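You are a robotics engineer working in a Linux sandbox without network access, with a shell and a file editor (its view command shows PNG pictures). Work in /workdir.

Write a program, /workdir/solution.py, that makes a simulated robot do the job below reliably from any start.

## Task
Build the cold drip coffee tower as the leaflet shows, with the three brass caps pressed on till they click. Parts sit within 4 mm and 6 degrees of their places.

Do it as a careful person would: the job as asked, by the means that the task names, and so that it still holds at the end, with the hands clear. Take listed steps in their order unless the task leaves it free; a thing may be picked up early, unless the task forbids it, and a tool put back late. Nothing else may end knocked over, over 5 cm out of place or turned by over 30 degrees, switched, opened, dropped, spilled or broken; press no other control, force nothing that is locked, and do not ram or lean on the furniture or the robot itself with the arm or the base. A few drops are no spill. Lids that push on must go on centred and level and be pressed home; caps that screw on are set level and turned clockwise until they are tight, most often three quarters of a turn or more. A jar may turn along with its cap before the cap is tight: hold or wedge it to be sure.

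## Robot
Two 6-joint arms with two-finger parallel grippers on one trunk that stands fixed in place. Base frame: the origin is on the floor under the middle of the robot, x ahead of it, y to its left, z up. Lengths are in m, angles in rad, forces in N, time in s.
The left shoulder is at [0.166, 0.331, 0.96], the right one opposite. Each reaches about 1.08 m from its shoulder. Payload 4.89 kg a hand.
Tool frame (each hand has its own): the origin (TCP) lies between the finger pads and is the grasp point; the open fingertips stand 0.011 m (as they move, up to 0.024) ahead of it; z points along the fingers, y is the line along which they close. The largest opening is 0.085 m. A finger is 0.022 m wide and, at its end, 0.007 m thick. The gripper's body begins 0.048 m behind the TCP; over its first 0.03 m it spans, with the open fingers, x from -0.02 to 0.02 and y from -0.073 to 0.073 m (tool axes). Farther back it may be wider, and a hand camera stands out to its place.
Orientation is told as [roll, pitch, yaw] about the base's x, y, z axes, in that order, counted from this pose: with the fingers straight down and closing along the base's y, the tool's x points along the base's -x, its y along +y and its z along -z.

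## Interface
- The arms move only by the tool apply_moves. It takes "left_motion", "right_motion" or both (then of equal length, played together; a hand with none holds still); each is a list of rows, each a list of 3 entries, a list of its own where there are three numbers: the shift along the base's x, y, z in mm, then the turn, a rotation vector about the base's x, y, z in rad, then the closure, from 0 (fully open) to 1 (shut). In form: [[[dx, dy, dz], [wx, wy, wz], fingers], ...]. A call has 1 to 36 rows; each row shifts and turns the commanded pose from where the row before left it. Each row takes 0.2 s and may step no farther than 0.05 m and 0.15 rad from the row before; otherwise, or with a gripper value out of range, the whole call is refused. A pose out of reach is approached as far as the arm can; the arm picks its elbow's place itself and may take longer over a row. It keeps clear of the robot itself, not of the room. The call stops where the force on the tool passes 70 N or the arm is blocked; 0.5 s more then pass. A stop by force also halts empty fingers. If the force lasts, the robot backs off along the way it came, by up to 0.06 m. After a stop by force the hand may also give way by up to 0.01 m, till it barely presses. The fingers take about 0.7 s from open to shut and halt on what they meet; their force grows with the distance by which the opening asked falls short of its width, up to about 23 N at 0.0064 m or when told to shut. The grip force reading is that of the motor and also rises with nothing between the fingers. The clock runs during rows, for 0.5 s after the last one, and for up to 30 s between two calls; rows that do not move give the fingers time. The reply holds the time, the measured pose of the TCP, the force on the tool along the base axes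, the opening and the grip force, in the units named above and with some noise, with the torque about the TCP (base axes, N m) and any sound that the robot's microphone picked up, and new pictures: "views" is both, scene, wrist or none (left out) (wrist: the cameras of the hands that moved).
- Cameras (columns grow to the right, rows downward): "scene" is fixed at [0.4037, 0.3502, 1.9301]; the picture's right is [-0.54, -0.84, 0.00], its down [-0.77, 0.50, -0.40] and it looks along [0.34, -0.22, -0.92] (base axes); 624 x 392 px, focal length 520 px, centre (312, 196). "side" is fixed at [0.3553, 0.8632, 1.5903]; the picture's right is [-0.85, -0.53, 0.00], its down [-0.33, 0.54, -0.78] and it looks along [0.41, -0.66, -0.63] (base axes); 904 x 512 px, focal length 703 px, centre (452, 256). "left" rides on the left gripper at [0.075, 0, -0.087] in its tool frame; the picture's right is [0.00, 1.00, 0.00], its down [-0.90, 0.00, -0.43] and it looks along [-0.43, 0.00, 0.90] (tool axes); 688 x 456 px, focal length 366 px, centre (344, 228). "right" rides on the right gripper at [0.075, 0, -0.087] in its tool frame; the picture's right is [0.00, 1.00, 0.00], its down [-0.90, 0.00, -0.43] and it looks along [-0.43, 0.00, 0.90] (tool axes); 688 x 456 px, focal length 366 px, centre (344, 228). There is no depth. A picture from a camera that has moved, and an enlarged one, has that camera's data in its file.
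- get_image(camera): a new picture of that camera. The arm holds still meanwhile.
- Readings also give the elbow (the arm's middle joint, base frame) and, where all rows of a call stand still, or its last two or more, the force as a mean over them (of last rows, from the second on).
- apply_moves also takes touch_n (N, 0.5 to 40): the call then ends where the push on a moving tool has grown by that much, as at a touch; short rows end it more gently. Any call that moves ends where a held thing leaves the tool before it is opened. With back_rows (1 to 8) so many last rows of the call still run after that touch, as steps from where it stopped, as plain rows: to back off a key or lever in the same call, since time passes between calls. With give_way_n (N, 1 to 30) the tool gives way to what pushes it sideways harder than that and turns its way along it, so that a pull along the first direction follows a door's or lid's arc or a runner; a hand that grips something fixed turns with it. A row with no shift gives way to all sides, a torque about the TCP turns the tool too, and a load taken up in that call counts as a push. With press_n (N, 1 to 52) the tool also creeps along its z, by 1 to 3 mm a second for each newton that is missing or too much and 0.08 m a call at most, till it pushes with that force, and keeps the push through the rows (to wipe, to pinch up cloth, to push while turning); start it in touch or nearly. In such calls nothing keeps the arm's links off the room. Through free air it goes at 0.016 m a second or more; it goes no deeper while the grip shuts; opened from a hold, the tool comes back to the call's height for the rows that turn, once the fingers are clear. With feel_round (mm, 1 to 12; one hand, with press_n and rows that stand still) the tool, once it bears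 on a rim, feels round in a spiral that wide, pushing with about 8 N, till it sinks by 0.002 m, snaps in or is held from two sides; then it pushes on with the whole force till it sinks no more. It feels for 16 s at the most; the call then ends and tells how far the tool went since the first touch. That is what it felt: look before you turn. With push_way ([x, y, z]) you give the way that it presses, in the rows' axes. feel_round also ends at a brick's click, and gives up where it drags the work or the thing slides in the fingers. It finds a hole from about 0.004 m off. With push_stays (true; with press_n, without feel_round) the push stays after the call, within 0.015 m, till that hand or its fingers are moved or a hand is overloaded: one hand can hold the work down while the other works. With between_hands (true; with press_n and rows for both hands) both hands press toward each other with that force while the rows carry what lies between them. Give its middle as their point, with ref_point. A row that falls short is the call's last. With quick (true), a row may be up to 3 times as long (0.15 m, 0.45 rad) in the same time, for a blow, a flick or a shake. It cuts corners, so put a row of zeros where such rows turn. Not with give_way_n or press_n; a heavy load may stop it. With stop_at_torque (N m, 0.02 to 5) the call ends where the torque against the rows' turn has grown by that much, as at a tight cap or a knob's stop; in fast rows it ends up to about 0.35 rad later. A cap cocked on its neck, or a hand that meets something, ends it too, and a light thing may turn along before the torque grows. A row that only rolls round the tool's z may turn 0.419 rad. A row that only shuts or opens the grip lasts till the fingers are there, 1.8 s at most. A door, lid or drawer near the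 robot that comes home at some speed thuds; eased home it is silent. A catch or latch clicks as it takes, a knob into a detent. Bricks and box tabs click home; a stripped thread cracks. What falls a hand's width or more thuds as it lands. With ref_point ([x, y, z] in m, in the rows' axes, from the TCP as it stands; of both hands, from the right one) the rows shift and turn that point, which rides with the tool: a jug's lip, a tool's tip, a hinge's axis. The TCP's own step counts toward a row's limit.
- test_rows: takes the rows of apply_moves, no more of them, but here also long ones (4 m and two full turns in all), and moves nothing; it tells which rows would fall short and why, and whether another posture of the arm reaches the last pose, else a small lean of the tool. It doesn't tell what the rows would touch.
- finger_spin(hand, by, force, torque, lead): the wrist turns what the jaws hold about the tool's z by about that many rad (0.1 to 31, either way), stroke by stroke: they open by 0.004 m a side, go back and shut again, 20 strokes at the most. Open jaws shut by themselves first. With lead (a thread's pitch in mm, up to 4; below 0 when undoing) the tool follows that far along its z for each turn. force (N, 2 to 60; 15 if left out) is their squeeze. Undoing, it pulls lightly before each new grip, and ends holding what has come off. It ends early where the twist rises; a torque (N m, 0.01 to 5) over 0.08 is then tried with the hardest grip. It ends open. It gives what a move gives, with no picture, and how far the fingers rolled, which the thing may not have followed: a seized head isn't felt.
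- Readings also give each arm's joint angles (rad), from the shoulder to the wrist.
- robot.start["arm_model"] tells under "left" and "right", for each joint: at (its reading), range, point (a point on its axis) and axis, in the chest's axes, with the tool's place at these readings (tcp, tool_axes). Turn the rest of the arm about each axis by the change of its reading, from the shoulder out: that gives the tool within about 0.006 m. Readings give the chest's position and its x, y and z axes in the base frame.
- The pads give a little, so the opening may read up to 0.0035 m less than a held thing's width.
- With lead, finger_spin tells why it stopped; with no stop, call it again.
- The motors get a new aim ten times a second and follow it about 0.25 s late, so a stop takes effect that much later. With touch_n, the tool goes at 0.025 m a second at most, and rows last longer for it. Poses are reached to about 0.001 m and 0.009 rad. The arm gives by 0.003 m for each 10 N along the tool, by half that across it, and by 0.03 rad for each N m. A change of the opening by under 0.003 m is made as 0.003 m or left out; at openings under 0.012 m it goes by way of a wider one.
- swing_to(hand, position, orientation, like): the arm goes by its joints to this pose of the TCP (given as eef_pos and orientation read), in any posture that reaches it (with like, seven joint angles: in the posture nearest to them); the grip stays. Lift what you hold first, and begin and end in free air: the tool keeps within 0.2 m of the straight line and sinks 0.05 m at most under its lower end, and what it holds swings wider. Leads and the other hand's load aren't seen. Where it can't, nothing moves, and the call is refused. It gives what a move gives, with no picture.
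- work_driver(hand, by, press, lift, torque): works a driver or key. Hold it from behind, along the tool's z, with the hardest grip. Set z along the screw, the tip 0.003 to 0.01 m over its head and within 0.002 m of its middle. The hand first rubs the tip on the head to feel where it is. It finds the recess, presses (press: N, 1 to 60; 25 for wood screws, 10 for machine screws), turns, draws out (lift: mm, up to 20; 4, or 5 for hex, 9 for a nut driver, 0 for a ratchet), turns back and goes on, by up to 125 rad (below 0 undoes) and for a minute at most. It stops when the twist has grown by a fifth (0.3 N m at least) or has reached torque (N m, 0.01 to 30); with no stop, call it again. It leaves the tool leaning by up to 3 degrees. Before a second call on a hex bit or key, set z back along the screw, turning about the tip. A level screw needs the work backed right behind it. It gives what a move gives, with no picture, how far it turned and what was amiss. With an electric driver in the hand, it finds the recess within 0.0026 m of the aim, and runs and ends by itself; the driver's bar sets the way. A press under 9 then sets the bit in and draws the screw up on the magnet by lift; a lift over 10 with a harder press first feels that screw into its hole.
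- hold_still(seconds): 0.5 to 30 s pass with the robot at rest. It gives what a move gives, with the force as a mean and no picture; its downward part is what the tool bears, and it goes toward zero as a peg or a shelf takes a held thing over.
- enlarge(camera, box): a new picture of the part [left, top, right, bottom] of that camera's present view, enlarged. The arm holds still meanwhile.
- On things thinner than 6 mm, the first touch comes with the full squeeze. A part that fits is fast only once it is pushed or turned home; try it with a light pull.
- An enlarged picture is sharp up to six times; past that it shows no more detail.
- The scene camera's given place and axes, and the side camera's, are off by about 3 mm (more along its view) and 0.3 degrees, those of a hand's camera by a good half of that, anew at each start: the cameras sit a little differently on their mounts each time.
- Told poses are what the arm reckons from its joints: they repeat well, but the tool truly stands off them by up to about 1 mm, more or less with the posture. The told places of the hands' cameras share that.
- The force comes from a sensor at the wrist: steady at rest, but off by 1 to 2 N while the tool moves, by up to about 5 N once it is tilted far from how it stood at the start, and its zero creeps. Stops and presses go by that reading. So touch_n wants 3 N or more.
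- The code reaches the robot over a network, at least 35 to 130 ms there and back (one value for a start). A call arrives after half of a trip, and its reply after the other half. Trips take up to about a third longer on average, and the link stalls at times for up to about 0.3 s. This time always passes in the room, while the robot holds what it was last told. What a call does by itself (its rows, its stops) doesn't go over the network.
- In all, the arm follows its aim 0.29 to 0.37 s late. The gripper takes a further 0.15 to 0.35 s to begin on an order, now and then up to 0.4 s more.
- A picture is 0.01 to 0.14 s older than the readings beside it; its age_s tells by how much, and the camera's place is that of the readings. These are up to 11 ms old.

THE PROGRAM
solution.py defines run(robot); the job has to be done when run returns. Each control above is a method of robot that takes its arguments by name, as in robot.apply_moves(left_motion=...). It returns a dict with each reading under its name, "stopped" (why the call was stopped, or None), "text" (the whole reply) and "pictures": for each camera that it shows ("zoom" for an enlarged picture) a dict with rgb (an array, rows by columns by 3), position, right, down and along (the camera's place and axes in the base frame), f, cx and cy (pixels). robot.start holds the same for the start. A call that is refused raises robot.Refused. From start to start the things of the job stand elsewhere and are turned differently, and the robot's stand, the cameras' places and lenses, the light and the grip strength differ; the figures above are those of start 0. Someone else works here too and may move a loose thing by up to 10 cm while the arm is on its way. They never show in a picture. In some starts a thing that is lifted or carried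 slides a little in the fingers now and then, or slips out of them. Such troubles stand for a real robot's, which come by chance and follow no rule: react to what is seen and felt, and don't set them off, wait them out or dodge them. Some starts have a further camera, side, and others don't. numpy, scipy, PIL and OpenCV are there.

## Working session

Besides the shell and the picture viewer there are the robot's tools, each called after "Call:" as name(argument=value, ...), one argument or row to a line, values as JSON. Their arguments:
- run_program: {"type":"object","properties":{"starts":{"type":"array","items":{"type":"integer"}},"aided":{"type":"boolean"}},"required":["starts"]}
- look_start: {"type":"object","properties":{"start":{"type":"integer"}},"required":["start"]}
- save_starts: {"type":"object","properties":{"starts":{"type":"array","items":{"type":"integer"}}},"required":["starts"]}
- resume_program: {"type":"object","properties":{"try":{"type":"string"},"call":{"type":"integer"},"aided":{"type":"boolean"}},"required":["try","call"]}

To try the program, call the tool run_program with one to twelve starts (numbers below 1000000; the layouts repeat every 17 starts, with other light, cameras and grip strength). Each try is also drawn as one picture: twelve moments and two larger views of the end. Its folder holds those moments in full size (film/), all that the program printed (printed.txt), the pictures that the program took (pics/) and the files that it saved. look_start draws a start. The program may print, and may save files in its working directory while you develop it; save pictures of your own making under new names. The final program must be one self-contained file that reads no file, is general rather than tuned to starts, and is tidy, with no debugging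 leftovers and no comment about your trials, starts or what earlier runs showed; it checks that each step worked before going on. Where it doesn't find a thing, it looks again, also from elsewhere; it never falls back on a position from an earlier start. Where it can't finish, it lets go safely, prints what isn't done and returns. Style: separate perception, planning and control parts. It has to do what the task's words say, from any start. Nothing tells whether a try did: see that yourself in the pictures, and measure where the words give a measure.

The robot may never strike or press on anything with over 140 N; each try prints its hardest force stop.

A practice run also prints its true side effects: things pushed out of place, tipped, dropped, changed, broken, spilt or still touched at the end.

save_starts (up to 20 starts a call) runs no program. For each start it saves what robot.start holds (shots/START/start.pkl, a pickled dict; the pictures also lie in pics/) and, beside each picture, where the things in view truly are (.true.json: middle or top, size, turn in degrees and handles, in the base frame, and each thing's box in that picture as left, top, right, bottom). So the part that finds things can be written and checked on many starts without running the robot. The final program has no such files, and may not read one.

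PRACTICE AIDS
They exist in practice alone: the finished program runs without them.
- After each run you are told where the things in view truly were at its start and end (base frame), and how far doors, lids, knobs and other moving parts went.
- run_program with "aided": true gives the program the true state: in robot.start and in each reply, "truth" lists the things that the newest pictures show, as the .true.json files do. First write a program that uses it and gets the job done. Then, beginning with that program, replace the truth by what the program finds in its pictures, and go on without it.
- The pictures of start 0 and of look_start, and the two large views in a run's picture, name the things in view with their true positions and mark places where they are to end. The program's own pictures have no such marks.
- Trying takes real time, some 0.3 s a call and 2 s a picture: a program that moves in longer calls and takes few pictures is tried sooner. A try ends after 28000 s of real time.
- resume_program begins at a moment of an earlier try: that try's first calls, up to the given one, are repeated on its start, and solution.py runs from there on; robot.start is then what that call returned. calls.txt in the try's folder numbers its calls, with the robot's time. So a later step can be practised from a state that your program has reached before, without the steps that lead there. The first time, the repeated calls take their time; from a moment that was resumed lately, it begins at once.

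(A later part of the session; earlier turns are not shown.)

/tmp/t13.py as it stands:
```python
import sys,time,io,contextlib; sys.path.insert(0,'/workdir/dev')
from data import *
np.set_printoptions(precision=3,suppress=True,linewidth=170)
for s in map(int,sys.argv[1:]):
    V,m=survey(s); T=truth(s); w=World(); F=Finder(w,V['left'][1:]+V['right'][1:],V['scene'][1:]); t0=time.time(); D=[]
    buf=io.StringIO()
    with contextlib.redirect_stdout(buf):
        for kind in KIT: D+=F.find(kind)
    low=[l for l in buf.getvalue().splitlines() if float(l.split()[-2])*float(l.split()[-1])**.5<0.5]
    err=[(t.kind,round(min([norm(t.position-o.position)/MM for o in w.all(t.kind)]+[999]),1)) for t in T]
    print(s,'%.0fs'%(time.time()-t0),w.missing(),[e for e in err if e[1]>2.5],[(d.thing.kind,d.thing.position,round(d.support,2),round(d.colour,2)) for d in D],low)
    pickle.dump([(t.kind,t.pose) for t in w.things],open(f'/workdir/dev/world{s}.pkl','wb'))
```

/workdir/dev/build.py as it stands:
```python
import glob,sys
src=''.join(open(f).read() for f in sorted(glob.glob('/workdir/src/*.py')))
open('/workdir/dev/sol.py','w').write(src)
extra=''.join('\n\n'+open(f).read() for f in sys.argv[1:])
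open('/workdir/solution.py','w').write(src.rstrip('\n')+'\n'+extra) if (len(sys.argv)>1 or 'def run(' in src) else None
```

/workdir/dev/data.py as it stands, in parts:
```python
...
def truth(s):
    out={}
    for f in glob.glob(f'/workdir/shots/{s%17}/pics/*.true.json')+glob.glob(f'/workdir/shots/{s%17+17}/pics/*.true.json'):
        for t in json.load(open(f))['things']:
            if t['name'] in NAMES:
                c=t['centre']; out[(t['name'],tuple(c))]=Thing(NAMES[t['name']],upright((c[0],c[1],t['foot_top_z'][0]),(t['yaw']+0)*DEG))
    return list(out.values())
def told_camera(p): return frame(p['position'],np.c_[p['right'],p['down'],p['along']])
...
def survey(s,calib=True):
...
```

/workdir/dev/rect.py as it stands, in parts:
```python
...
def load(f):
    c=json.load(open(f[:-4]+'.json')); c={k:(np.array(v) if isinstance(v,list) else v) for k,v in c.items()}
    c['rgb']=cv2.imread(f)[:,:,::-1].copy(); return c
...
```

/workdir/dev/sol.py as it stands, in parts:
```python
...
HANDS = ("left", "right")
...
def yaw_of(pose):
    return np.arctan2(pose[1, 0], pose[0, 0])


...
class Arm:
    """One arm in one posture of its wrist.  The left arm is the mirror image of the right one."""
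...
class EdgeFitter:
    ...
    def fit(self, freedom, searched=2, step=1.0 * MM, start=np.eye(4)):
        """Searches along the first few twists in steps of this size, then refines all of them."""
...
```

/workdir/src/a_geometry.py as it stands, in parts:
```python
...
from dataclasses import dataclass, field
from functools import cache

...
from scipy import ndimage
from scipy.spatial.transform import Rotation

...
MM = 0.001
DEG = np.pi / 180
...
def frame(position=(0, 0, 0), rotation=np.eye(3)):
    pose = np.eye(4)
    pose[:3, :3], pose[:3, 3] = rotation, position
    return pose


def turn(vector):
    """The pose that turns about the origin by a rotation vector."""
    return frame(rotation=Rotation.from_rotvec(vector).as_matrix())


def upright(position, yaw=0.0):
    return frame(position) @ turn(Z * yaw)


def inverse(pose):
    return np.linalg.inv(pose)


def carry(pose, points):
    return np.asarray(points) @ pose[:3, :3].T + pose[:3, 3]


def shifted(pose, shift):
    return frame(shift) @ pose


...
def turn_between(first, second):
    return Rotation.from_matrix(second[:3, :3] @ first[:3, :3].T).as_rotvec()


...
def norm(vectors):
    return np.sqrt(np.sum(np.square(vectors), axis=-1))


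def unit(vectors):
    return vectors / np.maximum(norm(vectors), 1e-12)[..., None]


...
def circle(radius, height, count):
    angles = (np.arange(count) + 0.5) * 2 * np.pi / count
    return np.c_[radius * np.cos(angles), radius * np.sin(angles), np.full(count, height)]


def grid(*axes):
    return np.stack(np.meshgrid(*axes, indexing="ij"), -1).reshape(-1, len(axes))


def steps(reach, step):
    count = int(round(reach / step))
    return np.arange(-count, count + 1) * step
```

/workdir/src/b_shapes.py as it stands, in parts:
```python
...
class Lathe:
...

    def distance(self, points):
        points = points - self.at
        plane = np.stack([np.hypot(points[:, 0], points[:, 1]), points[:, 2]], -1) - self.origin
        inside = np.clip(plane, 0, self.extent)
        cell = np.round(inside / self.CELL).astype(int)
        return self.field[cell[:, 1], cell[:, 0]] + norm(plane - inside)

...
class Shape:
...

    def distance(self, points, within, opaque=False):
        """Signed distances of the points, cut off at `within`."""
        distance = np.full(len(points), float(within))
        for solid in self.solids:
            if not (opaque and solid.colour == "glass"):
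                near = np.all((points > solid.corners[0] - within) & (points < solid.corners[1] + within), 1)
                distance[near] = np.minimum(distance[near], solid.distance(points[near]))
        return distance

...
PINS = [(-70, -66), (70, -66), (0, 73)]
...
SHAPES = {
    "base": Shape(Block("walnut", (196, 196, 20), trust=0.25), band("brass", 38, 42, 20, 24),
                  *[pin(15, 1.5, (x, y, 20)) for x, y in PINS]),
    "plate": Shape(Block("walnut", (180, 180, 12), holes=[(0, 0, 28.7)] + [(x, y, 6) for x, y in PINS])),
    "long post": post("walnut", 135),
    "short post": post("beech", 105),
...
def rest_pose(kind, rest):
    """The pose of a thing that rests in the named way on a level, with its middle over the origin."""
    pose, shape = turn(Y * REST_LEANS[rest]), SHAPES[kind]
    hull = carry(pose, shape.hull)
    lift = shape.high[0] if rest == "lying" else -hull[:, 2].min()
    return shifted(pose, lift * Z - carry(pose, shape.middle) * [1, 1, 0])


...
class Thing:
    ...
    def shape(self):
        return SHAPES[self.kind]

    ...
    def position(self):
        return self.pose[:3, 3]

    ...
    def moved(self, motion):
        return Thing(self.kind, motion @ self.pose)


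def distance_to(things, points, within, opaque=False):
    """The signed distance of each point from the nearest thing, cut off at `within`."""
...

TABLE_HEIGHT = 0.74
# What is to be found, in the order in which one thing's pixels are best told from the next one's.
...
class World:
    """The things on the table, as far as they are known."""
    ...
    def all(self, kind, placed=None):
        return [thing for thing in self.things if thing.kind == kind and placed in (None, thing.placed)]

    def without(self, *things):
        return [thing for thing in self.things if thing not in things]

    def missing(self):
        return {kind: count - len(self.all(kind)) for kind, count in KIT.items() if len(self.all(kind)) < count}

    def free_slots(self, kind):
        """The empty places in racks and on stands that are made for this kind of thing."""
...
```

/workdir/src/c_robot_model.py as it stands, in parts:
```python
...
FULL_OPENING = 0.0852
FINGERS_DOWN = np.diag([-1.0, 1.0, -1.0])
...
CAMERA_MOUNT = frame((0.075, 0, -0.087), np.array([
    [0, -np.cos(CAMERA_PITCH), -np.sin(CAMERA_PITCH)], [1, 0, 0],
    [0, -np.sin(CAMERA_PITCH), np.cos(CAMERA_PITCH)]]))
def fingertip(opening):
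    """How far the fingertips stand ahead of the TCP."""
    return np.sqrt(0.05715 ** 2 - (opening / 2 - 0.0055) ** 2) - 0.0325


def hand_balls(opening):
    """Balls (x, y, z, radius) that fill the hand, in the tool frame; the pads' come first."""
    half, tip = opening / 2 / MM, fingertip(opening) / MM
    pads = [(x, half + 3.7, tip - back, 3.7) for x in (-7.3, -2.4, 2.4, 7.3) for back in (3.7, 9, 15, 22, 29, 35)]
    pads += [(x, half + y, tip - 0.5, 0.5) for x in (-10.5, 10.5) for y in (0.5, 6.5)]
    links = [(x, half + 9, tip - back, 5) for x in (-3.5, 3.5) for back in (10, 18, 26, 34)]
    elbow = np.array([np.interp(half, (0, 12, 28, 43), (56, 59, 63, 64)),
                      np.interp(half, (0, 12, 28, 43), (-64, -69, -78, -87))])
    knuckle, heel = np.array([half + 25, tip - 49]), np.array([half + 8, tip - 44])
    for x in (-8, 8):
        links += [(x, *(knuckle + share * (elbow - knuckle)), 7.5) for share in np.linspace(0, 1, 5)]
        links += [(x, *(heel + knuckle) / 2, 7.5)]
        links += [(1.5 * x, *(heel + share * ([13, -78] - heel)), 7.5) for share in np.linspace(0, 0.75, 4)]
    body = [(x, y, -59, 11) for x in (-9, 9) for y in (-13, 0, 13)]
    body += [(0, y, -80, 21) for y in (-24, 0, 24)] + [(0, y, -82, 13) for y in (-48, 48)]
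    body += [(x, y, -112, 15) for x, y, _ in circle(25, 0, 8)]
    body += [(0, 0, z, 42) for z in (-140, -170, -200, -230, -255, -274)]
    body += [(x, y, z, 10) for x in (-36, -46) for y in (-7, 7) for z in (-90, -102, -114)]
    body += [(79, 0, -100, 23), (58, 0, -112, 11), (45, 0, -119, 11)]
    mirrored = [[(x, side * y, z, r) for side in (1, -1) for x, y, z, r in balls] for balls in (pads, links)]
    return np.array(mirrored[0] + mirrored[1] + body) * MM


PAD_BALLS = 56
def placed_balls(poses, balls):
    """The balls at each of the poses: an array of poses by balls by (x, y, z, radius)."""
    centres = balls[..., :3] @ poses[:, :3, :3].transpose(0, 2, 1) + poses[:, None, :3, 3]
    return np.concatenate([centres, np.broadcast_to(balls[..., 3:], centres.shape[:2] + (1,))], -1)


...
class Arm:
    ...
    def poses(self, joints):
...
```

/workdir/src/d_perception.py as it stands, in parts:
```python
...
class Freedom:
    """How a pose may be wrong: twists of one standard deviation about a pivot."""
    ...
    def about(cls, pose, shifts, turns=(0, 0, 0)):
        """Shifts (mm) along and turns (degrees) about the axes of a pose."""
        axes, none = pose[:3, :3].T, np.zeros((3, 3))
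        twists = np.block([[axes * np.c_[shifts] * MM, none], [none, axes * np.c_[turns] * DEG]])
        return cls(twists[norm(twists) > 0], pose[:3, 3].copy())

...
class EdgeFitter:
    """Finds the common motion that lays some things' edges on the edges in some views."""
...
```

```bash
cd /workdir && export OMP_NUM_THREADS=1 OPENBLAS_NUM_THREADS=1; (python /tmp/t13.py 0 1 2 3 4 5 6 7 8 > /tmp/a.txt &  python /tmp/t13.py 9 10 11 12 13 14 15 16 > /tmp/b.txt; wait); cat /tmp/a.txt /tmp/b.txt | cut -c1-700
```

```text
0 14s {} [] [] ['globe [ 0.951 -0.166  0.772] 0.57 0.34']
1 13s {} [] [] ['globe [ 0.951 -0.065  0.772] 0.58 0.41', 'cap [ 0.897 -0.303  0.751] 0.49 0.86']
2 15s {'globe': 1} [('globe', 999)] [('globe', array([ 0.95 , -0.217,  0.773]), np.float64(0.5), np.float64(0.21))] ['glass rack [ 0.95  -0.332  0.741] 0.67 0.53', 'needle [ 0.95  -0.466  0.746] 0.64 0.6', 'chamber [ 0.85  -0.231  0.74 ] 0.54 0.54', 'carafe [ 0.716 -0.237  0.74 ] 0.64 0.59', 'cap [0.653 0.002 0.751] 0.43 0.88', 'cap [ 0.78  -0.315  0.752] 0.44 0.85']
3 13s {} [('plate', np.float64(2.6))] [] ['globe [ 0.951 -0.115  0.772] 0.59 0.34', 'funnel [ 0.95  -0.3    0.788] 0.64 0.54', 'chamber [ 0.813 -0.408  0.74 ] 0.66 0.49']
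4 13s {'cap': 1} [] [('cap', array([ 0.778, -0.148,  0.751]), np.float64(0.43), np.float64(0.62))] ['glass rack [ 0.95  -0.279  0.74 ] 0.63 0.51', 'globe [ 0.95  -0.164  0.772] 0.56 0.34', 'chamber [ 0.951 -0.264  0.761] 0.7 0.47']
5 13s {'spreader': 1} [('spreader', 999)] [('spreader', array([ 1.03 , -0.397,  0.738]), np.float64(0.44), np.float64(0.63))] ['glass rack [ 0.95  -0.28   0.739] 0.63 0.51', 'globe [ 0.95  -0.164  0.771] 0.59 0.31', 'chamber [ 0.95  -0.264  0.76 ] 0.68 0.46']
6 15s {'globe': 1, 'cap': 1} [('funnel', np.float64(2.7)), ('globe', 999)] [('globe', array([ 0.949, -0.215,  0.77 ]), np.float64(0.48), np.float64(0.22)), ('cap', array([ 1.011, -0.088,  0.75 ]), np.float64(0.47), np.float64(0.53))] ['glass rack [ 0.949 -0.33   0.739] 0.6 0.47', 'long post [0.835 0.44  0.749] 0.6 0.68', 'long post [0.895 0.44  0.749] 0.57 0.63', 'chamber [ 0.849 -0.402  0.739] 0.66 0.45', 'cap [ 0.695 -0.125  0.75 ] 0.45 0.89', 'cap [ 0.876 -0.185  0.75 ] 0.43 0.95']
7 14s {} [] [] ['globe [ 0.949 -0.265  0.772] 0.57 0.29', 'funnel [ 0.948 -0.449  0.788] 0.61 0.67', 'needle [ 0.948 -0.514  0.745] 0.7 0.5', 'chamber [ 1.069 -0.444  0.739] 0.66 0.49']
8 11s {'cap': 1} [('funnel', np.float64(2.7)), ('chamber', np.float64(2.6)), ('globe', np.float64(2.7)), ('stopper', np.float64(2.6))] [('cap', array([ 0.817, -0.166,  0.749]), np.float64(0.38), np.float64(0.76))] ['base [0.858 0.056 0.739] 0.52 0.7', 'glass rack [ 0.952 -0.281  0.742] 0.6 0.5', 'globe [ 0.952 -0.166  0.774] 0.56 0.35', 'chamber [ 0.952 -0.266  0.763] 0.69 0.49', 'cap [0.691 0.055 0.751] 0.43 0.9', 'cap [ 0.85  -0.113  0.752] 0.43 0.77']
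9 14s {} [] [] ['long post [0.895 0.489 0.75 ] 0.63 0.61', 'globe [ 0.95  -0.165  0.77 ] 0.56 0.3', 'chamber [ 1.096 -0.43   0.74 ] 0.65 0.53']
10 14s {} [] [] ['globe [ 0.95  -0.164  0.773] 0.54 0.38', 'funnel [ 0.951 -0.349  0.789] 0.64 0.61', 'cap [0.715 0.097 0.751] 0.5 0.94']
11 14s {'globe': 1, 'cap': 1} [('globe', 999)] [('globe', array([ 0.95 , -0.166,  0.772]), np.float64(0.5), np.float64(0.22))] ['funnel [ 0.95  -0.35   0.788] 0.59 0.58', 'chamber [ 0.682 -0.297  0.74 ] 0.64 0.56', 'carafe [ 0.786 -0.154  0.74 ] 0.58 0.69', 'cap [ 0.668 -0.011  0.751] 0.49 0.84']
12 13s {'cap': 1} [] [('cap', array([ 0.856, -0.245,  0.751]), np.float64(0.42), np.float64(0.59))] ['glass rack [ 0.95  -0.281  0.739] 0.63 0.46', 'long post [0.834 0.488 0.75 ] 0.55 0.73', 'long post [0.894 0.49  0.749] 0.54 0.62', 'globe [ 0.951 -0.166  0.771] 0.49 0.31', 'funnel [ 0.951 -0.351  0.787] 0.58 0.56', 'chamber [ 0.951 -0.266  0.759] 0.67 0.42', 'cap [ 0.854 -0.166  0.751] 0.42 0.76']
13 14s {} [] [] ['globe [ 0.95  -0.216  0.771] 0.53 0.29', 'chamber [ 0.853 -0.353  0.74 ] 0.7 0.51']
14 13s {} [] [] ['glass rack [ 0.95  -0.281  0.74 ] 0.67 0.5', 'long post [0.895 0.49  0.749] 0.59 0.63', 'globe [ 0.95  -0.165  0.772] 0.55 0.37', 'chamber [ 0.95  -0.266  0.761] 0.68 0.47', 'cap [ 0.695 -0.031  0.751] 0.41 0.91']
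15 13s {} [] [] ['glass rack [ 0.95 -0.28  0.74] 0.64 0.44', 'globe [ 0.95  -0.165  0.771] 0.54 0.3', 'chamber [ 0.95  -0.265  0.76 ] 0.68 0.44', 'cap [0.652 0.123 0.751] 0.5 0.85']
16 14s {'cap': 2} [] [('cap', array([ 0.811, -0.056,  0.752]), np.float64(0.4), np.float64(0.61)), ('cap', array([ 0.875, -0.056,  0.75 ]), np.float64(0.4), np.float64(0.55))] ['globe [ 0.95  -0.116  0.771] 0.56 0.37', 'funnel [ 0.95  -0.301  0.788] 0.66 0.5', 'chamber [ 0.817 -0.283  0.74 ] 0.69 0.52']
```

```bash
cd /workdir && cat > src/f_planning.py <<'E'


# ============================================================================
# Planning
# ============================================================================

ROOMY = 25 * MM
PAD_MARGIN, HAND_MARGIN, ARM_MARGIN = 1.2 * MM, 3 * MM, 8 * MM
WIDE_SLACK, NARROW_SLACK = 22 * MM, 9 * MM


def gaps(things, balls):
    """The gap between each ball and the nearest thing or the table, cut off where it is roomy."""
    centres, radii = balls[..., :3].reshape(-1, 3), balls[..., 3].ravel()
    distance = centres[:, 2] - TABLE_HEIGHT
    for size in (radii < 16 * MM, radii >= 16 * MM):
        within = radii[size].max(initial=0) + ROOMY
        distance[size] = np.minimum(distance[size], distance_to(things, centres[size], within))
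    return np.minimum(distance - radii, ROOMY).reshape(balls.shape[:-1])


def spare_room(arm, joints, opening, things):
    """For each set of joint angles, the room beyond the margins: at the pads, and at the rest of the arm."""
    spare, reached = np.full((len(joints), 2), -1.0), ~np.isnan(joints[:, 0])
    if reached.any():
        hand, links = placed_balls(arm.poses(joints[reached]), hand_balls(opening)), arm.balls(joints[reached])
        camera, forearm = hand[:, -3:-2], links[:, :-4]
        folded = norm(camera[..., :3] - forearm[..., :3]) - camera[..., 3] - forearm[..., 3]
        at_hand, at_links = gaps(things, hand), np.minimum(gaps(things, links).min(1), folded.min(1) - 10 * MM)
        spare[reached, 0] = at_hand[:, :PAD_BALLS].min(1) - PAD_MARGIN
        spare[reached, 1] = np.minimum(at_hand[:, PAD_BALLS:].min(1) - HAND_MARGIN, at_links - ARM_MARGIN)
    return spare


def strain(joints, spare):
    """A cost for postures near the arm's limits and in tight places; endless where they are ruled out."""
    elbow, wrist, roll = joints[:, 2], np.abs(joints[:, 4]), np.abs(joints[:, 5])
    posture = 2 * np.maximum([0.65 - elbow, np.abs(wrist - np.pi / 2) - 0.8, roll - 2.6], 0).sum(0) + 0.1 * roll
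    tightness = np.sum([2 * MM, 4 * MM] / (np.maximum(spare, 0) + 1.5 * MM), 1)
    return np.where(spare.min(1) > 0, posture + tightness, np.inf)


@dataclass(eq=False)
class Grip:
    """A way to hold a thing: the tool's pose in the thing's frame, and the width between the pads."""
    hold: np.ndarray
    width: float
    cost: float = 0.0


# Where round things are gripped: the radius there, and heights over the foot, the best first.
BANDS = {"long post": (11.5, (90, 70, 110, 125)), "short post": (11.5, (70, 55, 90)), "carafe": (27, (72, 76)),
         "funnel": (28, (33, 36)), "chamber": (27.5, (66, 72)), "sieve": (28, (56, 58.5)),
         "spreader": (7.8, (19, 21)), "cap": (11, (12, 15)), "globe": (26.8, (116, 118)),
         "stopper": (29, (13, 15.5)), "needle": (10, (110, 112))}
TILTS = np.array([0, 12, 22, 30, 38, 45, 52, 60, 68, 76, 90, 105, 120, 135, 150, 180]) * DEG


def pinch(contact, width, tilt, bite):
    """The tool that pinches along y at the contact's pose, tilted about y, with its tips `bite` beyond it."""
    return contact @ turn(-Y * tilt) @ frame(rotation=FINGERS_DOWN) @ frame(Z * (bite - fingertip(width)))


def round_grips(kind):
    radius, heights = BANDS[kind]
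    for (rank, height), tilt, bite in itertools.product(enumerate(heights), np.r_[TILTS, -TILTS[1:-1]], (16, 10, 5.5)):
        hold = pinch(frame(Z * height * MM), 2 * radius * MM, tilt, bite * MM)
        sights = carry(inverse(hold @ CAMERA_MOUNT), [(0, 0, 0), (0, 0, -35 * MM)])
        unseen = np.sum(np.abs(np.arctan2(sights[:, 1], sights[:, 2])) > 28 * DEG)
        yield Grip(hold, 2 * radius * MM, 0.15 * rank + 4 / bite + 0.5 * unseen + 0.7 * abs(tilt - 25 * DEG) ** 0.5)


def plate_grips():
    """One finger goes into the middle hole, the other one on the edge."""
    board = SHAPES["plate"].solids[0]
    for side, half_turn, tilt in itertools.product(range(4), (0, np.pi), steps(32, 4) * DEG):
        finger = 11 * MM / np.cos(tilt) + board.half[2] * abs(np.tan(tilt))
        width = board.half[1] - np.sqrt(board.holes[0, 2] ** 2 - finger ** 2)
        contact = turn(Z * side * np.pi / 2) @ upright((0, width / 2 - board.half[1], board.half[2]), half_turn)
        for bite in (12, 4):
            yield Grip(pinch(contact, width, tilt, bite * MM), width, 6 / bite + 5 * abs(tilt))


@cache
def grips_of(kind):
    """The grips in which nothing but the pads' faces touches the thing."""
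    grips = []
    for grip in plate_grips() if kind == "plate" else round_grips(kind):
        balls = placed_balls(grip.hold[None], hand_balls(grip.width))[0]
        room = SHAPES[kind].distance(balls[:, :3], 60 * MM) - balls[:, 3]
        if room[:PAD_BALLS].min() > -1.6 * MM and room[PAD_BALLS:].min() > 3.5 * MM:
            grips.append(grip)
    return grips


@dataclass
class Access:
    """How a hand gets at a thing: its pose there, and the shifts by which it leaves, empty and loaded."""
    tool: np.ndarray
    opening: float
    empty_way: np.ndarray
    loaded_way: np.ndarray


class Site:
    """The ways in which one arm can hold a thing at one pose, by grip and by spin about the thing's axis."""

    def __init__(self, arm, thing, others, grips=None, rise=0.0):
        self.arm, self.thing, self.others, self.rise = arm, thing, others, rise
        self.grips, self.accesses = grips or grips_of(thing.kind), {}
        spins = np.array([turn(Z * spin) for spin in np.arange(0, 1 if thing.kind == "plate" else 360, 15) * DEG])
        self.tools = thing.pose @ spins @ np.array([grip.hold for grip in self.grips])[:, None]
        joints = arm.joints(self.tools.reshape(-1, 4, 4))
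        joints[self.tools[..., 2, 2].ravel() > 0.3] = np.nan
        spare = spare_room(arm, joints, self.grips[0].width, others)
        self.costs = strain(joints, spare).reshape(self.tools.shape[:2])

    def along(self, tool, shifts, opening, things):
        joints = self.arm.joints(np.array([shifted(tool, shift) for shift in shifts]))
        spare = spare_room(self.arm, joints, opening, things)
        jumps = np.r_[False, np.abs(np.diff(joints, axis=0)).max(1) > 0.5]
        return np.where(jumps, np.inf, strain(joints, spare))

    def empty_way(self, tool, width):
        """The cost, the opening and the shift of the best straight way out for the open hand."""
        back, ways = -tool[:3, 2], []
        itself = self.thing.shape.distance
        directions = [back, unit(back + Z), Z, unit(back * [1, 1, 0] + 0.05 * Z)]
        for (rank, direction), slack in itertools.product(enumerate(directions), (WIDE_SLACK, NARROW_SLACK)):
            opening, shifts = min(width + slack, FULL_OPENING), np.outer(np.linspace(0, 0.1, 15), direction)
            balls = placed_balls(np.array([inverse(self.thing.pose) @ shifted(tool, shift) for shift in shifts]),
                                 hand_balls(opening))
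            room = (itself(balls[..., :3].reshape(-1, 3), 60 * MM).reshape(len(shifts), -1) - balls[..., 3]).min(1)
            costs = np.where(room > 2 * MM, self.along(tool, shifts, opening, self.others), np.inf)
            costs = np.maximum.accumulate(costs) + 12 * (0.1 - norm(shifts)) + 0.3 * rank + 0.6 * (slack < WIDE_SLACK)
            end = int(np.argmin(np.where(room > 8 * MM, costs, np.inf)[7:])) + 7
            ways.append((costs[end], opening, shifts[end]))
            if costs[end] < 2.5:
                break
        return min(ways, key=lambda way: way[0])

    def loaded_way(self, tool, width):
        """The cost and the shift of a straight way out that brings the held thing clear of the others."""
        skin = carry(self.thing.pose, self.thing.shape.skin)
        lengths = np.arange(0, 0.15, 0.006)
        sideways = [] if self.rise else [unit(-tool[:3, 2] * [1, 1, 0] + 0.04 * Z)]
        for direction in [Z] + sideways:
            shifts = np.outer(lengths, direction)
            room = distance_to(self.others, (skin + shifts[:, None]).reshape(-1, 3), ROOMY).reshape(len(shifts), -1).min(1)
            costs = np.where(room > min(room[0], 0) - 1.5 * MM, self.along(tool, shifts, width, self.others), np.inf)
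            costs = np.maximum.accumulate(costs) + 80 * np.maximum(18 * MM - room, 0)
            costs += 50 * np.maximum(max(self.rise, 20 * MM) + 16 * MM - lengths, 0) + lengths
            end = int(np.argmin(np.where((room > 5 * MM) & (lengths > self.rise), costs, np.inf)))
            if end:
                return costs[end], shifts[end]
        return np.inf, None

    def settle(self, index):
        """The access by a grip's cheapest spin; None while that spin's cost is still being raised to its true one."""
        key = index, int(np.argmin(self.costs[index]))
        if key in self.accesses:
            return self.accesses[key]
        tool, width = self.tools[key], self.grips[index].width
        cost, loaded = self.loaded_way(tool, width)
        if np.isfinite(cost):
            empty_cost, opening, empty = self.empty_way(tool, width)
            cost, self.accesses[key] = (cost + empty_cost) / 2, Access(tool, opening, empty, loaded)
        self.costs[key] = max(cost - 0.4, self.costs[key])
        return None


def common_grip(sites, limit=np.inf):
    """The cheapest grip that suits all the sites, as (cost, grip, accesses); None if none is under the limit."""
    own = np.array([grip.cost for grip in sites[0].grips])
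    while True:
        totals = own + sum(site.costs.min(1) for site in sites)
        index = int(np.argmin(totals))
        if not totals[index] < limit:
            return None
        accesses = [site.settle(index) for site in sites]
        if None not in accesses:
            return totals[index], sites[0].grips[index], accesses
E
python - <<'E'
p='/workdir/src/b_shapes.py'; s=open(p).read()
s=s.replace('''    def distance(self, points):
        points = points - self.at
        plane =''','''    def skin(self):
        """Points spread over the surface."""
        rings = []
        for start, end in zip(self.profile, np.roll(self.profile, -1, 0)):
            for radius, height in np.linspace(start, end, int(norm(end - start) / (14 * MM)) + 1, endpoint=False):
                rings.append(circle(radius, height, int(np.clip(radius / (2.5 * MM), 4, 12))))
        return self.at + np.vstack(rings)

    def distance(self, points):
        points = points - self.at
        plane =''')
s=s.replace('''    def distance(self, points):
        points = points - self.at
        over =''','''    def skin(self):
        """Points spread over the top and the bottom."""
        points = self.at + self.half * grid(np.linspace(-1, 1, 11), np.linspace(-1, 1, 11), [-1, 1])
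        return np.vstack([points[self.distance(points) < 0.3 * MM]]
                         + [self.at + circle(radius, -self.half[2], 6) + [x, y, 0] for x, y, radius in self.holes])

    def distance(self, points):
        points = points - self.at
        over =''')
s=s.replace('''    def distance(self, points, within, opaque=False):
        """Signed''','''    @cached_property
    def skin(self):
        return np.vstack([solid.skin() for solid in self.solids])

    def distance(self, points, within, opaque=False):
        """Signed''')
open(p,'w').write(s)
p='/workdir/src/a_geometry.py'; s=open(p).read()
s=s.replace("from functools import cache","from functools import cache, cached_property").replace("from scipy.spatial.transform","from scipy.sparse.csgraph import dijkstra\nfrom scipy.spatial.transform")
open(p,'w').write(s)
p='/workdir/src/c_robot_model.py'; s=open(p).read()
s=s.replace("def hand_balls(opening):","@cache\ndef hand_balls(opening):")
open(p,'w').write(s)
E
python dev/build.py
cat > /tmp/t20.py <<'E'
import sys,time; sys.path.insert(0,'/workdir/dev')
from data import *
for k in list(BANDS)+['plate']:
    t=time.time(); g=grips_of(k); print(k,len(g),len(SHAPES[k].skin),'%.2f'%(time.time()-t))
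import pickle
for s in range(0,57,4):
    st=pickle.load(open(f'/workdir/shots/{s}/start.pkl','rb'))
    h='right'; T=frame(st[h+'_eef_pos'],Rotation.from_euler('xyz',st[h+'_orientation']).as_matrix()@FINGERS_DOWN)
    m=inverse(T)@told_camera(st['pictures'][h]); print(s,(m[:3,3]/MM).round(2),(turn_between(m,CAMERA_MOUNT)/DEG).round(2),st['pictures'][h]['f'],st['left_eef_pos'],st['right_eef_pos'],st['chest position'])
E
python /tmp/t20.py
```

```text
long post 266 140 0.04
short post 198 124 0.03
carafe 140 283 0.02
funnel 180 99 0.01
chamber 128 199 0.02
sieve 162 139 0.01
spreader 30 77 0.01
cap 180 48 0.01
globe 74 337 0.02
stopper 180 86 0.01
needle 170 88 0.01
plate 272 246 0.03
0 [ 75.4   0.5 -87.6] [-0.03  0.04 -0.07] 365.5 [0.403, 0.6198, 1.0572] [0.5647, -0.1894, 1.091] [0.0001, -0.0, 0.9601]
4 [ 75.9    0.77 -87.4 ] [-0.06 -0.   -0.04] 365.5 [0.6559, 0.2291, 0.998] [0.5255, -0.1949, 1.0618] [0.0001, -0.0001, 0.96]
8 [ 74.22  -0.25 -87.85] [-0.06  0.03 -0.02] 365.5 [0.5742, 0.2746, 0.9969] [0.385, -0.6206, 1.0067] [0.0, -0.0001, 0.96]
12 [ 7.40e+01 -7.00e-02 -8.76e+01] [-0.05  0.03 -0.06] 365.5 [0.5368, 0.1594, 1.0271] [0.5924, -0.3156, 1.0475] [0.0002, -0.0002, 0.9601]
16 [ 7.61e+01  5.00e-02 -8.71e+01] [-0.03  0.    0.09] 365.5 [0.6009, 0.3064, 1.04] [0.6448, -0.2559, 1.0725] [0.0001, -0.0001, 0.9601]
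20 [ 74.3   0.8 -87.7] [0.1  0.   0.07] 365.5 [0.5884, 0.2562, 1.0589] [0.5306, -0.1798, 1.0694] [-0.0001, -0.0, 0.96]
24 [ 74.1   0.  -87.7] [-0.   -0.12  0.11] 365.5 [0.5317, 0.1783, 1.0985] [0.5128, -0.2978, 1.0065] [0.0, -0.0002, 0.9601]
28 [ 7.602e+01  2.000e-02 -8.765e+01] [-0.11 -0.05  0.02] 365.5 [0.5485, 0.2996, 1.0834] [0.4983, -0.2568, 1.08] [-0.0003, -0.0001, 0.9601]
32 [ 75.9   0.5 -87.5] [ 0.04 -0.   -0.08] 365.5 [0.5932, 0.3208, 1.0879] [0.6322, -0.1783, 1.0363] [-0.0001, 0.0, 0.96]
36 [ 75.9    0.35 -87.5 ] [-0.   0.   0.1] 365.5 [0.5422, 0.1418, 1.0842] [0.6568, -0.3159, 1.0345] [-0.0, -0.0001, 0.96]
40 [ 74.6   -0.85 -87.5 ] [-0.05  0.01  0.09] 365.5 [0.5186, 0.2122, 1.0793] [0.5125, -0.2264, 1.0129] [0.0001, 0.0, 0.9599]
44 [ 74.51   0.63 -87.47] [ 0.01  0.05 -0.07] 365.5 [0.6607, 0.1969, 1.0363] [0.5255, -0.196, 1.0559] [-0.0, 0.0, 0.96]
48 [ 75.47   0.93 -87.25] [-0.05  0.05  0.06] 365.5 [0.5085, 0.2344, 1.0427] [0.5882, -0.1876, 1.0658] [0.0002, 0.0001, 0.96]
52 [ 74.1   0.3 -87.9] [ 0.02 -0.03 -0.  ] 365.5 [0.6545, 0.36, 1.0315] [0.6125, -0.1647, 1.0113] [0.0001, -0.0, 0.9599]
56 [ 74.63  -0.4  -87.45] [-0.09 -0.11 -0.04] 365.5 [0.6295, 0.3224, 1.0912] [0.6294, -0.2083, 1.0388] [-0.0, 0.0001, 0.9599]
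```

```bash
cd /workdir && cat > /tmp/t21.py <<'E'
import sys,time; sys.path.insert(0,'/workdir/dev')
from data import *
np.set_printoptions(precision=2,suppress=True,linewidth=170)
for s in (12,16):
  log=pickle.load(open(f'/workdir/runs/010_start{s}/log.pkl','rb'))
  for e in log:
    h=e['cam']
    if h!='right': continue
    st=e['read']; T=frame(st[h+'_eef_pos'],Rotation.from_euler('xyz',st[h+'_orientation']).as_matrix()@FINGERS_DOWN)
    m=inverse(T)@told_camera(e['pic']); print(s,(m[:3,3]/MM).round(2),(turn_between(m,CAMERA_MOUNT)/DEG).round(2),st[h+'_orientation'],st[h+'_eef_pos'])
print(st.keys()); print({k:v for k,v in e['pic'].items() if k!='rgb'})
E
python /tmp/t21.py; cat runs/010_start12/printed.txt | cut -c1-900
```

```text
12 [ 74.    -0.07 -87.6 ] [-0.05  0.03 -0.06] [0.0, 0.0, -0.001] [0.5924, -0.3156, 1.0475]
12 [ 74.3   -0.07 -87.8 ] [-0.01  0.04 -0.06] [0.0, 0.0, -0.001] [0.4507, -0.6002, 1.1003]
12 [ 74.4   -0.27 -87.6 ] [-0.09 -0.03 -0.06] [0.0, 0.0, -0.001] [0.6999, -0.42, 1.0796]
12 [ 74.1   -0.45 -87.6 ] [ 0.05  0.   -0.08] [-0.002, 0.0, -0.001] [0.7201, -0.1601, 1.0804]
12 [ 74.07  -0.37 -87.45] [-0.01  0.02 -0.02] [-0.002, -0.15, 0.007] [0.8694, -0.4008, 1.0601]
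12 [ 73.64  -0.29 -86.85] [-0.05  0.04 -0.04] [0.005, -0.799, -0.002] [0.5796, -0.2801, 0.8607]
16 [ 76.1    0.05 -87.1 ] [-0.03  0.    0.09] [0.0, 0.0, -0.002] [0.6448, -0.2559, 1.0725]
16 [ 76.    -0.08 -87.5 ] [-0.09  0.06  0.07] [0.002, 0.0, -0.002] [0.4501, -0.5994, 1.1004]
16 [ 75.7   -0.25 -87.5 ] [-0.06 -0.04  0.07] [0.0, 0.0, -0.002] [0.7002, -0.4197, 1.0796]
16 [ 75.78  -0.15 -87.75] [-0.01  0.04  0.04] [-0.002, 0.002, 0.007] [0.7201, -0.1601, 1.0798]
16 [ 75.74  -0.06 -87.71] [-0.06 -0.    0.05] [0.005, -0.15, 0.0] [0.8694, -0.4008, 1.0609]
16 [ 75.22  -0.05 -88.04] [ 0.05 -0.07  0.08] [-0.007, -0.805, -0.002] [0.5796, -0.2798, 0.8603]
dict_keys(['stopped', 't', 'left_eef_pos', 'left_orientation', 'left_force', 'left_torque', 'left_grip_width', 'left_grasp_force', 'left_joint angles', 'left_elbow', 'right_eef_pos', 'right_orientation', 'right_force', 'right_torque', 'right_grip_width', 'right_grasp_force', 'right_joint angles', 'right_elbow', "left joints allow a turn about the tool's z of", "right joints allow a turn about the tool's z of", 'chest position', 'chest axes'])
{'position': array([0.49, 0.36, 1.06]), 'right': array([-0.,  1., -0.]), 'down': array([0.59, 0.  , 0.81]), 'along': array([ 0.81, -0.  , -0.59]), 'f': 365.5, 'cx': 344.0, 'cy': 228.0, 'age_s': 0.037}
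{'stopped': None, 'text': 'right hand would fall short: row 1 (row 1: joint 3 at its end (1 is at the shoulder); short by 0.061 m and 0.0 rad; no clear posture reaches the last pose from here)', 'right hand would fall short': 'row 1 (row 1: joint 3 at its end (1 is at the shoulder); short by 0.061 m and 0.0 rad; no clear posture reaches the last pose from here)'}
['stopped', 'text', 't', 'left_eef_pos', 'left_orientation', 'left_force', 'left_torque', 'left_grip_width', 'left_grasp_force', 'left_joint angles', 'left_elbow', 'right_eef_pos', 'right_orientation', 'right_force', 'right_torque', 'right_grip_width', 'right_grasp_force', 'right_joint angles', 'right_elbow', "left joints allow a turn about the tool's z of", "right joints allow a turn about the tool's z of", 'chest position', 'chest axes', 'pictures']
```

```bash
cd /workdir && cat > /tmp/t22.py <<'E'
import sys; sys.path.insert(0,'/workdir/dev')
import data
from data import *; from viz import *
np.set_printoptions(precision=2,suppress=True,linewidth=170)
res={0:[],1:[]}
old=data.tool_of
for s in range(17):
    T=truth(s)
    for cal in(0,1):
        data.tool_of=(lambda r,h,p: told_camera(p)@inverse(CAMERA_MOUNT)) if cal else old
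        V,m=survey(s)
        for h in HANDS:
            E=[]
            for t in T:
                if (h=='left')!=(t.kind in('plate','long post','short post')) or t.kind in('globe','carafe','base'): continue
                f=EdgeFitter([t],V[h][1:],[o for o in T if o is not t]).fit(Freedom.about(t.pose,(2,2,2),(0,0,1 if t.kind in('base','plate') else 0)),3)
                if f.support>0.6: E.append((t.moved(f.motion).position-t.position)/MM)
            res[cal].append(np.median(E,0))
for c in(0,1): print(c,np.mean(res[c],0),np.std(res[c],0))
E
python /tmp/t22.py
```

```text
0 [ 0.24 -0.13 -0.14] [0.68 0.63 0.67]
1 [ 0.27 -0.21 -0.16] [0.89 0.75 0.95]
```

```bash
cd /workdir && python - <<'E'
p='/workdir/src/b_shapes.py'; s=open(p).read()
s+='''

@dataclass(frozen=True)
class Step:
    """A step of the leaflet: a kind of part, what bears it, its foot's place on that (mm) and how deep it goes in."""
    name: str
    kind: str
    bearers: tuple
    seat: tuple
    depth: float

    def target(self, built):
        """The part's pose in the tower, from the parts built in so far."""
        feet = np.array([carry(built[name].pose, np.array(self.seat) * MM) for name in self.bearers])
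        if len(feet) == 1:
            return upright(feet[0])
        holes = np.array(PINS) * MM @ [1, 1j]
        yaw = np.angle(np.vdot(holes - holes.mean(), feet[:, :2] @ [1, 1j]))
        return upright(feet.mean(0), yaw) @ frame((-holes.mean().real, -holes.mean().imag, 0))


def leaflet_steps(base):
    """The leaflet's steps in their order; of three like parts the farthest goes first."""
    corners = sorted(range(3), key=lambda k: -carry(base.pose, np.r_[PINS[k], 0] * MM)[0])
    return [Step("carafe", "carafe", ("base",), (0, 0, 20), 4),
            Step("funnel", "funnel", ("carafe",), (0, 0, 56), 26),
            *[Step(f"long post {k}", "long post", ("base",), (*PINS[k], 20), 15) for k in corners],
            Step("lower plate", "plate", tuple(f"long post {k}" for k in range(3)), (0, 0, 135), 27),
            Step("chamber", "chamber", ("lower plate",), (0, 0, -33), 45),
            Step("sieve", "sieve", ("chamber",), (0, 0, 30), 50),
            Step("spreader", "spreader", ("sieve",), (0, 0, 55), 7),
            *[Step(f"short post {k}", "short post", (f"long post {k}",), (0, 0, 147), 15) for k in corners],
            Step("upper plate", "plate", tuple(f"short post {k}" for k in range(3)), (0, 0, 105), 27),
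            *[Step(f"cap {k}", "cap", (f"short post {k}",), (0, 0, 117), 15) for k in corners],
            Step("globe", "globe", ("upper plate",), (0, 0, -22), 34),
            Step("stopper", "stopper", ("globe",), (0, 0, 115), 7),
            Step("needle", "needle", ("stopper",), (0, 0, -81), 100)]
'''
open(p,'w').write(s)
E
cat >> src/f_planning.py <<'E'


@dataclass
class Transfer:
    """One arm takes a thing to a pose; `depth` is how far the thing goes into or onto something there."""
    arm: Arm
    grip: Grip
    pick: Access
    target: np.ndarray
    depth: float
    cost: float


def parking_places(kind, others, count=5):
    """Poses, with their depths, in which a thing can be put down for a while."""
    world = World()
    world.things = others
    for slot in world.free_slots(kind):
        depth = RACK_DEPTHS.get(kind, 0) * MM
        yield from ((slot @ turn(Z * yaw), depth) for yaw in np.arange(0, 360, 90 if kind == "plate" else 360) * DEG)
    spots = grid(np.arange(0.66, 0.9, 0.02), np.arange(-0.5, 0.5, 0.02), [TABLE_HEIGHT])
    columns = (spots[:, None] + np.outer([0.008, 0.03, 0.06, 0.16, 0.28], Z)).reshape(-1, 3)
    room = distance_to(others, columns, 0.2).reshape(len(spots), -1).min(1)
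    breadth = norm(SHAPES[kind].hull[:, :2]).max()
    merits = np.where((room > breadth + 30 * MM) & (spots[:, 0] > TABLE_EDGE + breadth + 30 * MM),
                      np.minimum(room, breadth + 0.09) - 0.15 * np.abs(spots[:, 1]), -np.inf)
    for _ in range(count):
        if np.isfinite(merits.max()):
            spot = spots[np.argmax(merits)]
            merits[norm(spots - spot) < 0.11] = -np.inf
            for rest, yaws in TABLE_RESTS.get(kind, {}).items():
                yield from ((upright(spot, yaw * DEG) @ rest_pose(kind, rest), 0.0) for yaw in yaws)


RACK_DEPTHS = {"globe": 34, "chamber": 45, "funnel": 18, "needle": 100, "long post": 15, "short post": 15}
TABLE_RESTS = {"cap": {"lying": (180, 135, 225, 90, 270)}, "plate": {"upright": (0, 90, 180, 270)},
               **{kind: {"upright": (0,)} for kind in ("carafe", "sieve", "spreader", "stopper", "long post", "short post")}}
ARMS = [Arm(hand) for hand in HANDS]
GOOD_TRANSFER, REGRIP_COST = 5.5, 1.0


def best_transfer(picks, places, depth, limit=np.inf):
    """The cheapest transfer between two poses, given each arm's sites at them."""
    best = None
    for pick, place in sorted(zip(picks, places), key=lambda pair: pair[0].costs.min() + pair[1].costs.min()):
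        found = common_grip([pick, place], best.cost if best else limit)
        if found:
            cost, grip, (access, _) = found
            best = Transfer(pick.arm, grip, access, place.thing.pose, depth, cost)
    return best


def plan_transfers(thing, others, target, depth, later=None):
    """The transfers that bring a thing to its target: straight there, or else by way of a parking place.

    With `later`, the things that will stand about when its turn comes, it is parked now in any case.
    """
    def sites(pose, things, rise=0.0):
        return [Site(arm, Thing(thing.kind, pose), things, rise=rise) for arm in ARMS]

    def total(plan):
        return sum(transfer.cost for transfer in plan) - (len(plan) - 1) * (GOOD_TRANSFER / 2 - REGRIP_COST) if plan else np.inf

    picks, places = sites(thing.pose, others), sites(target, later or others, depth)
    direct = None if later else best_transfer(picks, places, depth)
    best = [direct] if direct else []
    if total(best) < GOOD_TRANSFER:
        return best
    for pose, sunk in parking_places(thing.kind, later or others):
        between = sites(pose, others, sunk)
        second = best_transfer(sites(pose, later) if later else between, places, depth, total(best))
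        first = second and best_transfer(picks, between, sunk)
        if first and total([first, second]) < total(best):
            best = [first, second]
            if max(first.cost, second.cost) < GOOD_TRANSFER:
                break
    return best
E
sed -i 's/^TABLE_HEIGHT = 0.74/TABLE_HEIGHT, TABLE_EDGE = 0.74, 0.6/' src/b_shapes.py
python dev/build.py
cat > dev/worlds.py <<'E'
from data import *
EXTRA={4:[(0.778,-0.148)],6:[(1.011,-0.088)],8:[(0.817,-0.166)],12:[(0.856,-0.245)],16:[(0.811,-0.056),(0.875,-0.056)]}
def world(s):
    w=World(); w.things=[Thing(k,p) for k,p in pickle.load(open(f'/workdir/dev/world{s}.pkl','rb'))]
    for k in list(w.missing()):
        if k=='cap':
            for xy in EXTRA.get(s,[]): w.things.append(Thing('cap',upright((*xy,0.74),s*1.3)@rest_pose('cap','lying')))
        else: w.things+=[t for t in truth(s) if t.kind==k][:1]
    return w
E
cat > /tmp/t23.py <<'E'
import sys,time; sys.path.insert(0,'/workdir/dev')
from worlds import *
def tilt(g): 
    z=g.hold[:3,2]; x=g.hold[:3,0]; return round(np.degrees(np.arctan2(-x[2],-z[2])))
for s in map(int,sys.argv[1:]):
    w=world(s); built={'base':w.all('base')[0]}; line=[]; t0=time.time()
    for st in leaflet_steps(built['base']):
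        T=st.target(built); c=sorted(w.all(st.kind,False),key=lambda t:t.position[0])
        if not c: line.append(st.kind+' NONE'); continue
        th=c[0]; p=plan_transfers(th,w.without(th),T,st.depth*MM)
        line.append(st.name[:2]+st.name[-1]+':'+('+'.join(f'{x.arm.hand[0]}{tilt(x.grip)}/{x.cost:.1f}' for x in p) or 'FAIL'))
        th.pose=T; th.placed=True; built[st.name]=th
    print(s,built['base'].position[:2].round(2),round(yaw_of(built['base'].pose)/DEG),'%.0fs'%(time.time()-t0),' '.join(line),flush=True)
E
export OMP_NUM_THREADS=1 OPENBLAS_NUM_THREADS=1; time python /tmp/t23.py 0 1
```

```text
0 [0.84 0.06] -89 6s cae:l22/1.0 ful:r12/2.5 lo2:l22/1.5 lo1:l38/1.4 lo0:l38/1.4 loe:l0/1.2 chr:l22/1.4 sie:r12/2.9 spr:r22/2.0 sh2:l45/1.3 sh1:l45/1.3 sh0:l45/1.3 upe:l0/1.8+l0/1.8 ca2:r68/4.6 ca1:r90/3.8 ca0:FAIL gle:r30/1.4 str:l22/2.6 nee:FAIL
1 [0.84 0.14] -86 5s cae:r22/1.0 ful:r22/2.5 lo2:l22/1.5 lo1:l38/1.4 lo0:l38/1.4 loe:l0/1.2 chr:r30/1.4 sie:r30/3.3 spr:r30/2.1 sh2:l45/1.3 sh1:l45/1.3 sh0:l45/1.3 upe:l0/2.7 ca2:r68/5.0 ca1:r90/3.8 ca0:FAIL gle:r38/2.0 str:l12/2.6 nee:FAIL
real	0m11.243s
user	0m10.610s
sys	0m0.632s
```

```bash
cd /workdir && cat > /tmp/t24.py <<'E'
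import sys,time; sys.path.insert(0,'/workdir/dev')
from worlds import *
np.set_printoptions(precision=3,suppress=True,linewidth=170)
def tilt(g): 
    z=g.hold[:3,2]; x=g.hold[:3,0]; return round(np.degrees(np.arctan2(-x[2],-z[2])))
s=int(sys.argv[1]); name=sys.argv[2]
w=world(s); built={'base':w.all('base')[0]}
for st in leaflet_steps(built['base']):
    T=st.target(built); c=sorted(w.all(st.kind,False),key=lambda t:t.position[0]); th=c[0]
    if st.name==name: break
    th.pose=T; th.placed=True; built[st.name]=th
print(th.pose,T[:3,3])
for arm in ARMS:
    for nm,pose,rise in(('pick',th.pose,0),('place',T,st.depth*MM)):
        S=Site(arm,Thing(th.kind,pose),w.without(th),rise=rise)
        def summ():
            d={}
            for g,c in zip(S.grips,S.costs.min(1)):
                if np.isfinite(c): d[tilt(g)]=min(d.get(tilt(g),99),round(float(c),1))
            return d
        print(arm.hand,nm,summ())
        for i in range(len(S.grips)):
            while np.isfinite(S.costs[i].min()) and S.settle(i) is None: pass
        print('    ',summ())
E
python /tmp/t24.py 0 needle; python /tmp/t24.py 0 "cap 0"
```

```text
[[ 1.    -0.001  0.     0.95 ]
 [ 0.001  1.     0.    -0.416]
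 [ 0.     0.     1.     0.745]
 [ 0.     0.     0.     1.   ]] [0.842 0.058 1.024]
left pick {}
     {}
left place {12: 1.7, -12: 2.5, 22: 1.1, 30: 1.4, -22: 1.4, -30: 1.6}
     {30: 1.4, -30: 1.6}
right pick {0: 1.0, 12: 0.7, 22: 0.9, 30: 1.1, 38: 1.5, -12: 0.9, -22: 1.1, -30: 1.4, -38: 1.8, 76: 2.0}
     {12: 0.7, 22: 0.9, 30: 1.1, 38: 1.5, -12: 0.9, -22: 1.1, -30: 1.4, -38: 1.8, 76: 2.0}
right place {22: 1.9, 30: 1.4, -30: 1.9}
     {}
[[-0.     0.417 -0.909  0.929]
 [-0.    -0.909 -0.417 -0.077]
 [-1.     0.     0.     0.751]
 [ 0.     0.     0.     1.   ]] [0.774 0.126 1.024]
left pick {}
     {}
left place {0: 0.7, 12: 0.7, 22: 0.7, 30: 0.8, -12: 0.8, -22: 0.8, -30: 0.9, 38: 0.9, 45: 1.0, 52: 1.1, 60: 1.1, 68: 1.2, 76: 1.2, 90: 1.3, -38: 1.0, -45: 1.1, -52: 1.3, -60: 1.4, -68: 1.7, -76: 1.9, -90: 2.9}
     {0: 0.7, 12: 0.7, 22: 0.7, 30: 0.8, -12: 0.8, -22: 0.8, -30: 0.9, 38: 0.9, 45: 1.0, 52: 1.1, 60: 1.1, 68: 1.2, 76: 1.2, 90: 1.3, -38: 1.0, -45: 1.1, -52: 1.3, -60: 1.4, -68: 1.7, -76: 1.9, -90: 3.0}
right pick {}
     {}
right place {12: 1.2, 22: 0.7, 30: 0.8, -12: 1.6, -22: 0.9, -30: 1.0, 38: 0.9, 45: 1.0, 52: 1.1, 60: 1.1, 68: 1.2, 76: 1.2, 90: 1.3, -38: 1.1, -45: 1.2, -52: 1.3, -60: 1.4, -68: 1.7, -76: 2.2}
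     {12: 1.4, 22: 0.7, 30: 0.8, -12: 2.2, -22: 0.9, -30: 1.0, 38: 0.9, 45: 1.0, 52: 1.1, 60: 1.1, 68: 1.2, 76: 1.2, 90: 1.3, -38: 1.1, -45: 1.2, -52: 1.3, -60: 1.4, -68: 1.7, -76: 2.2}
```

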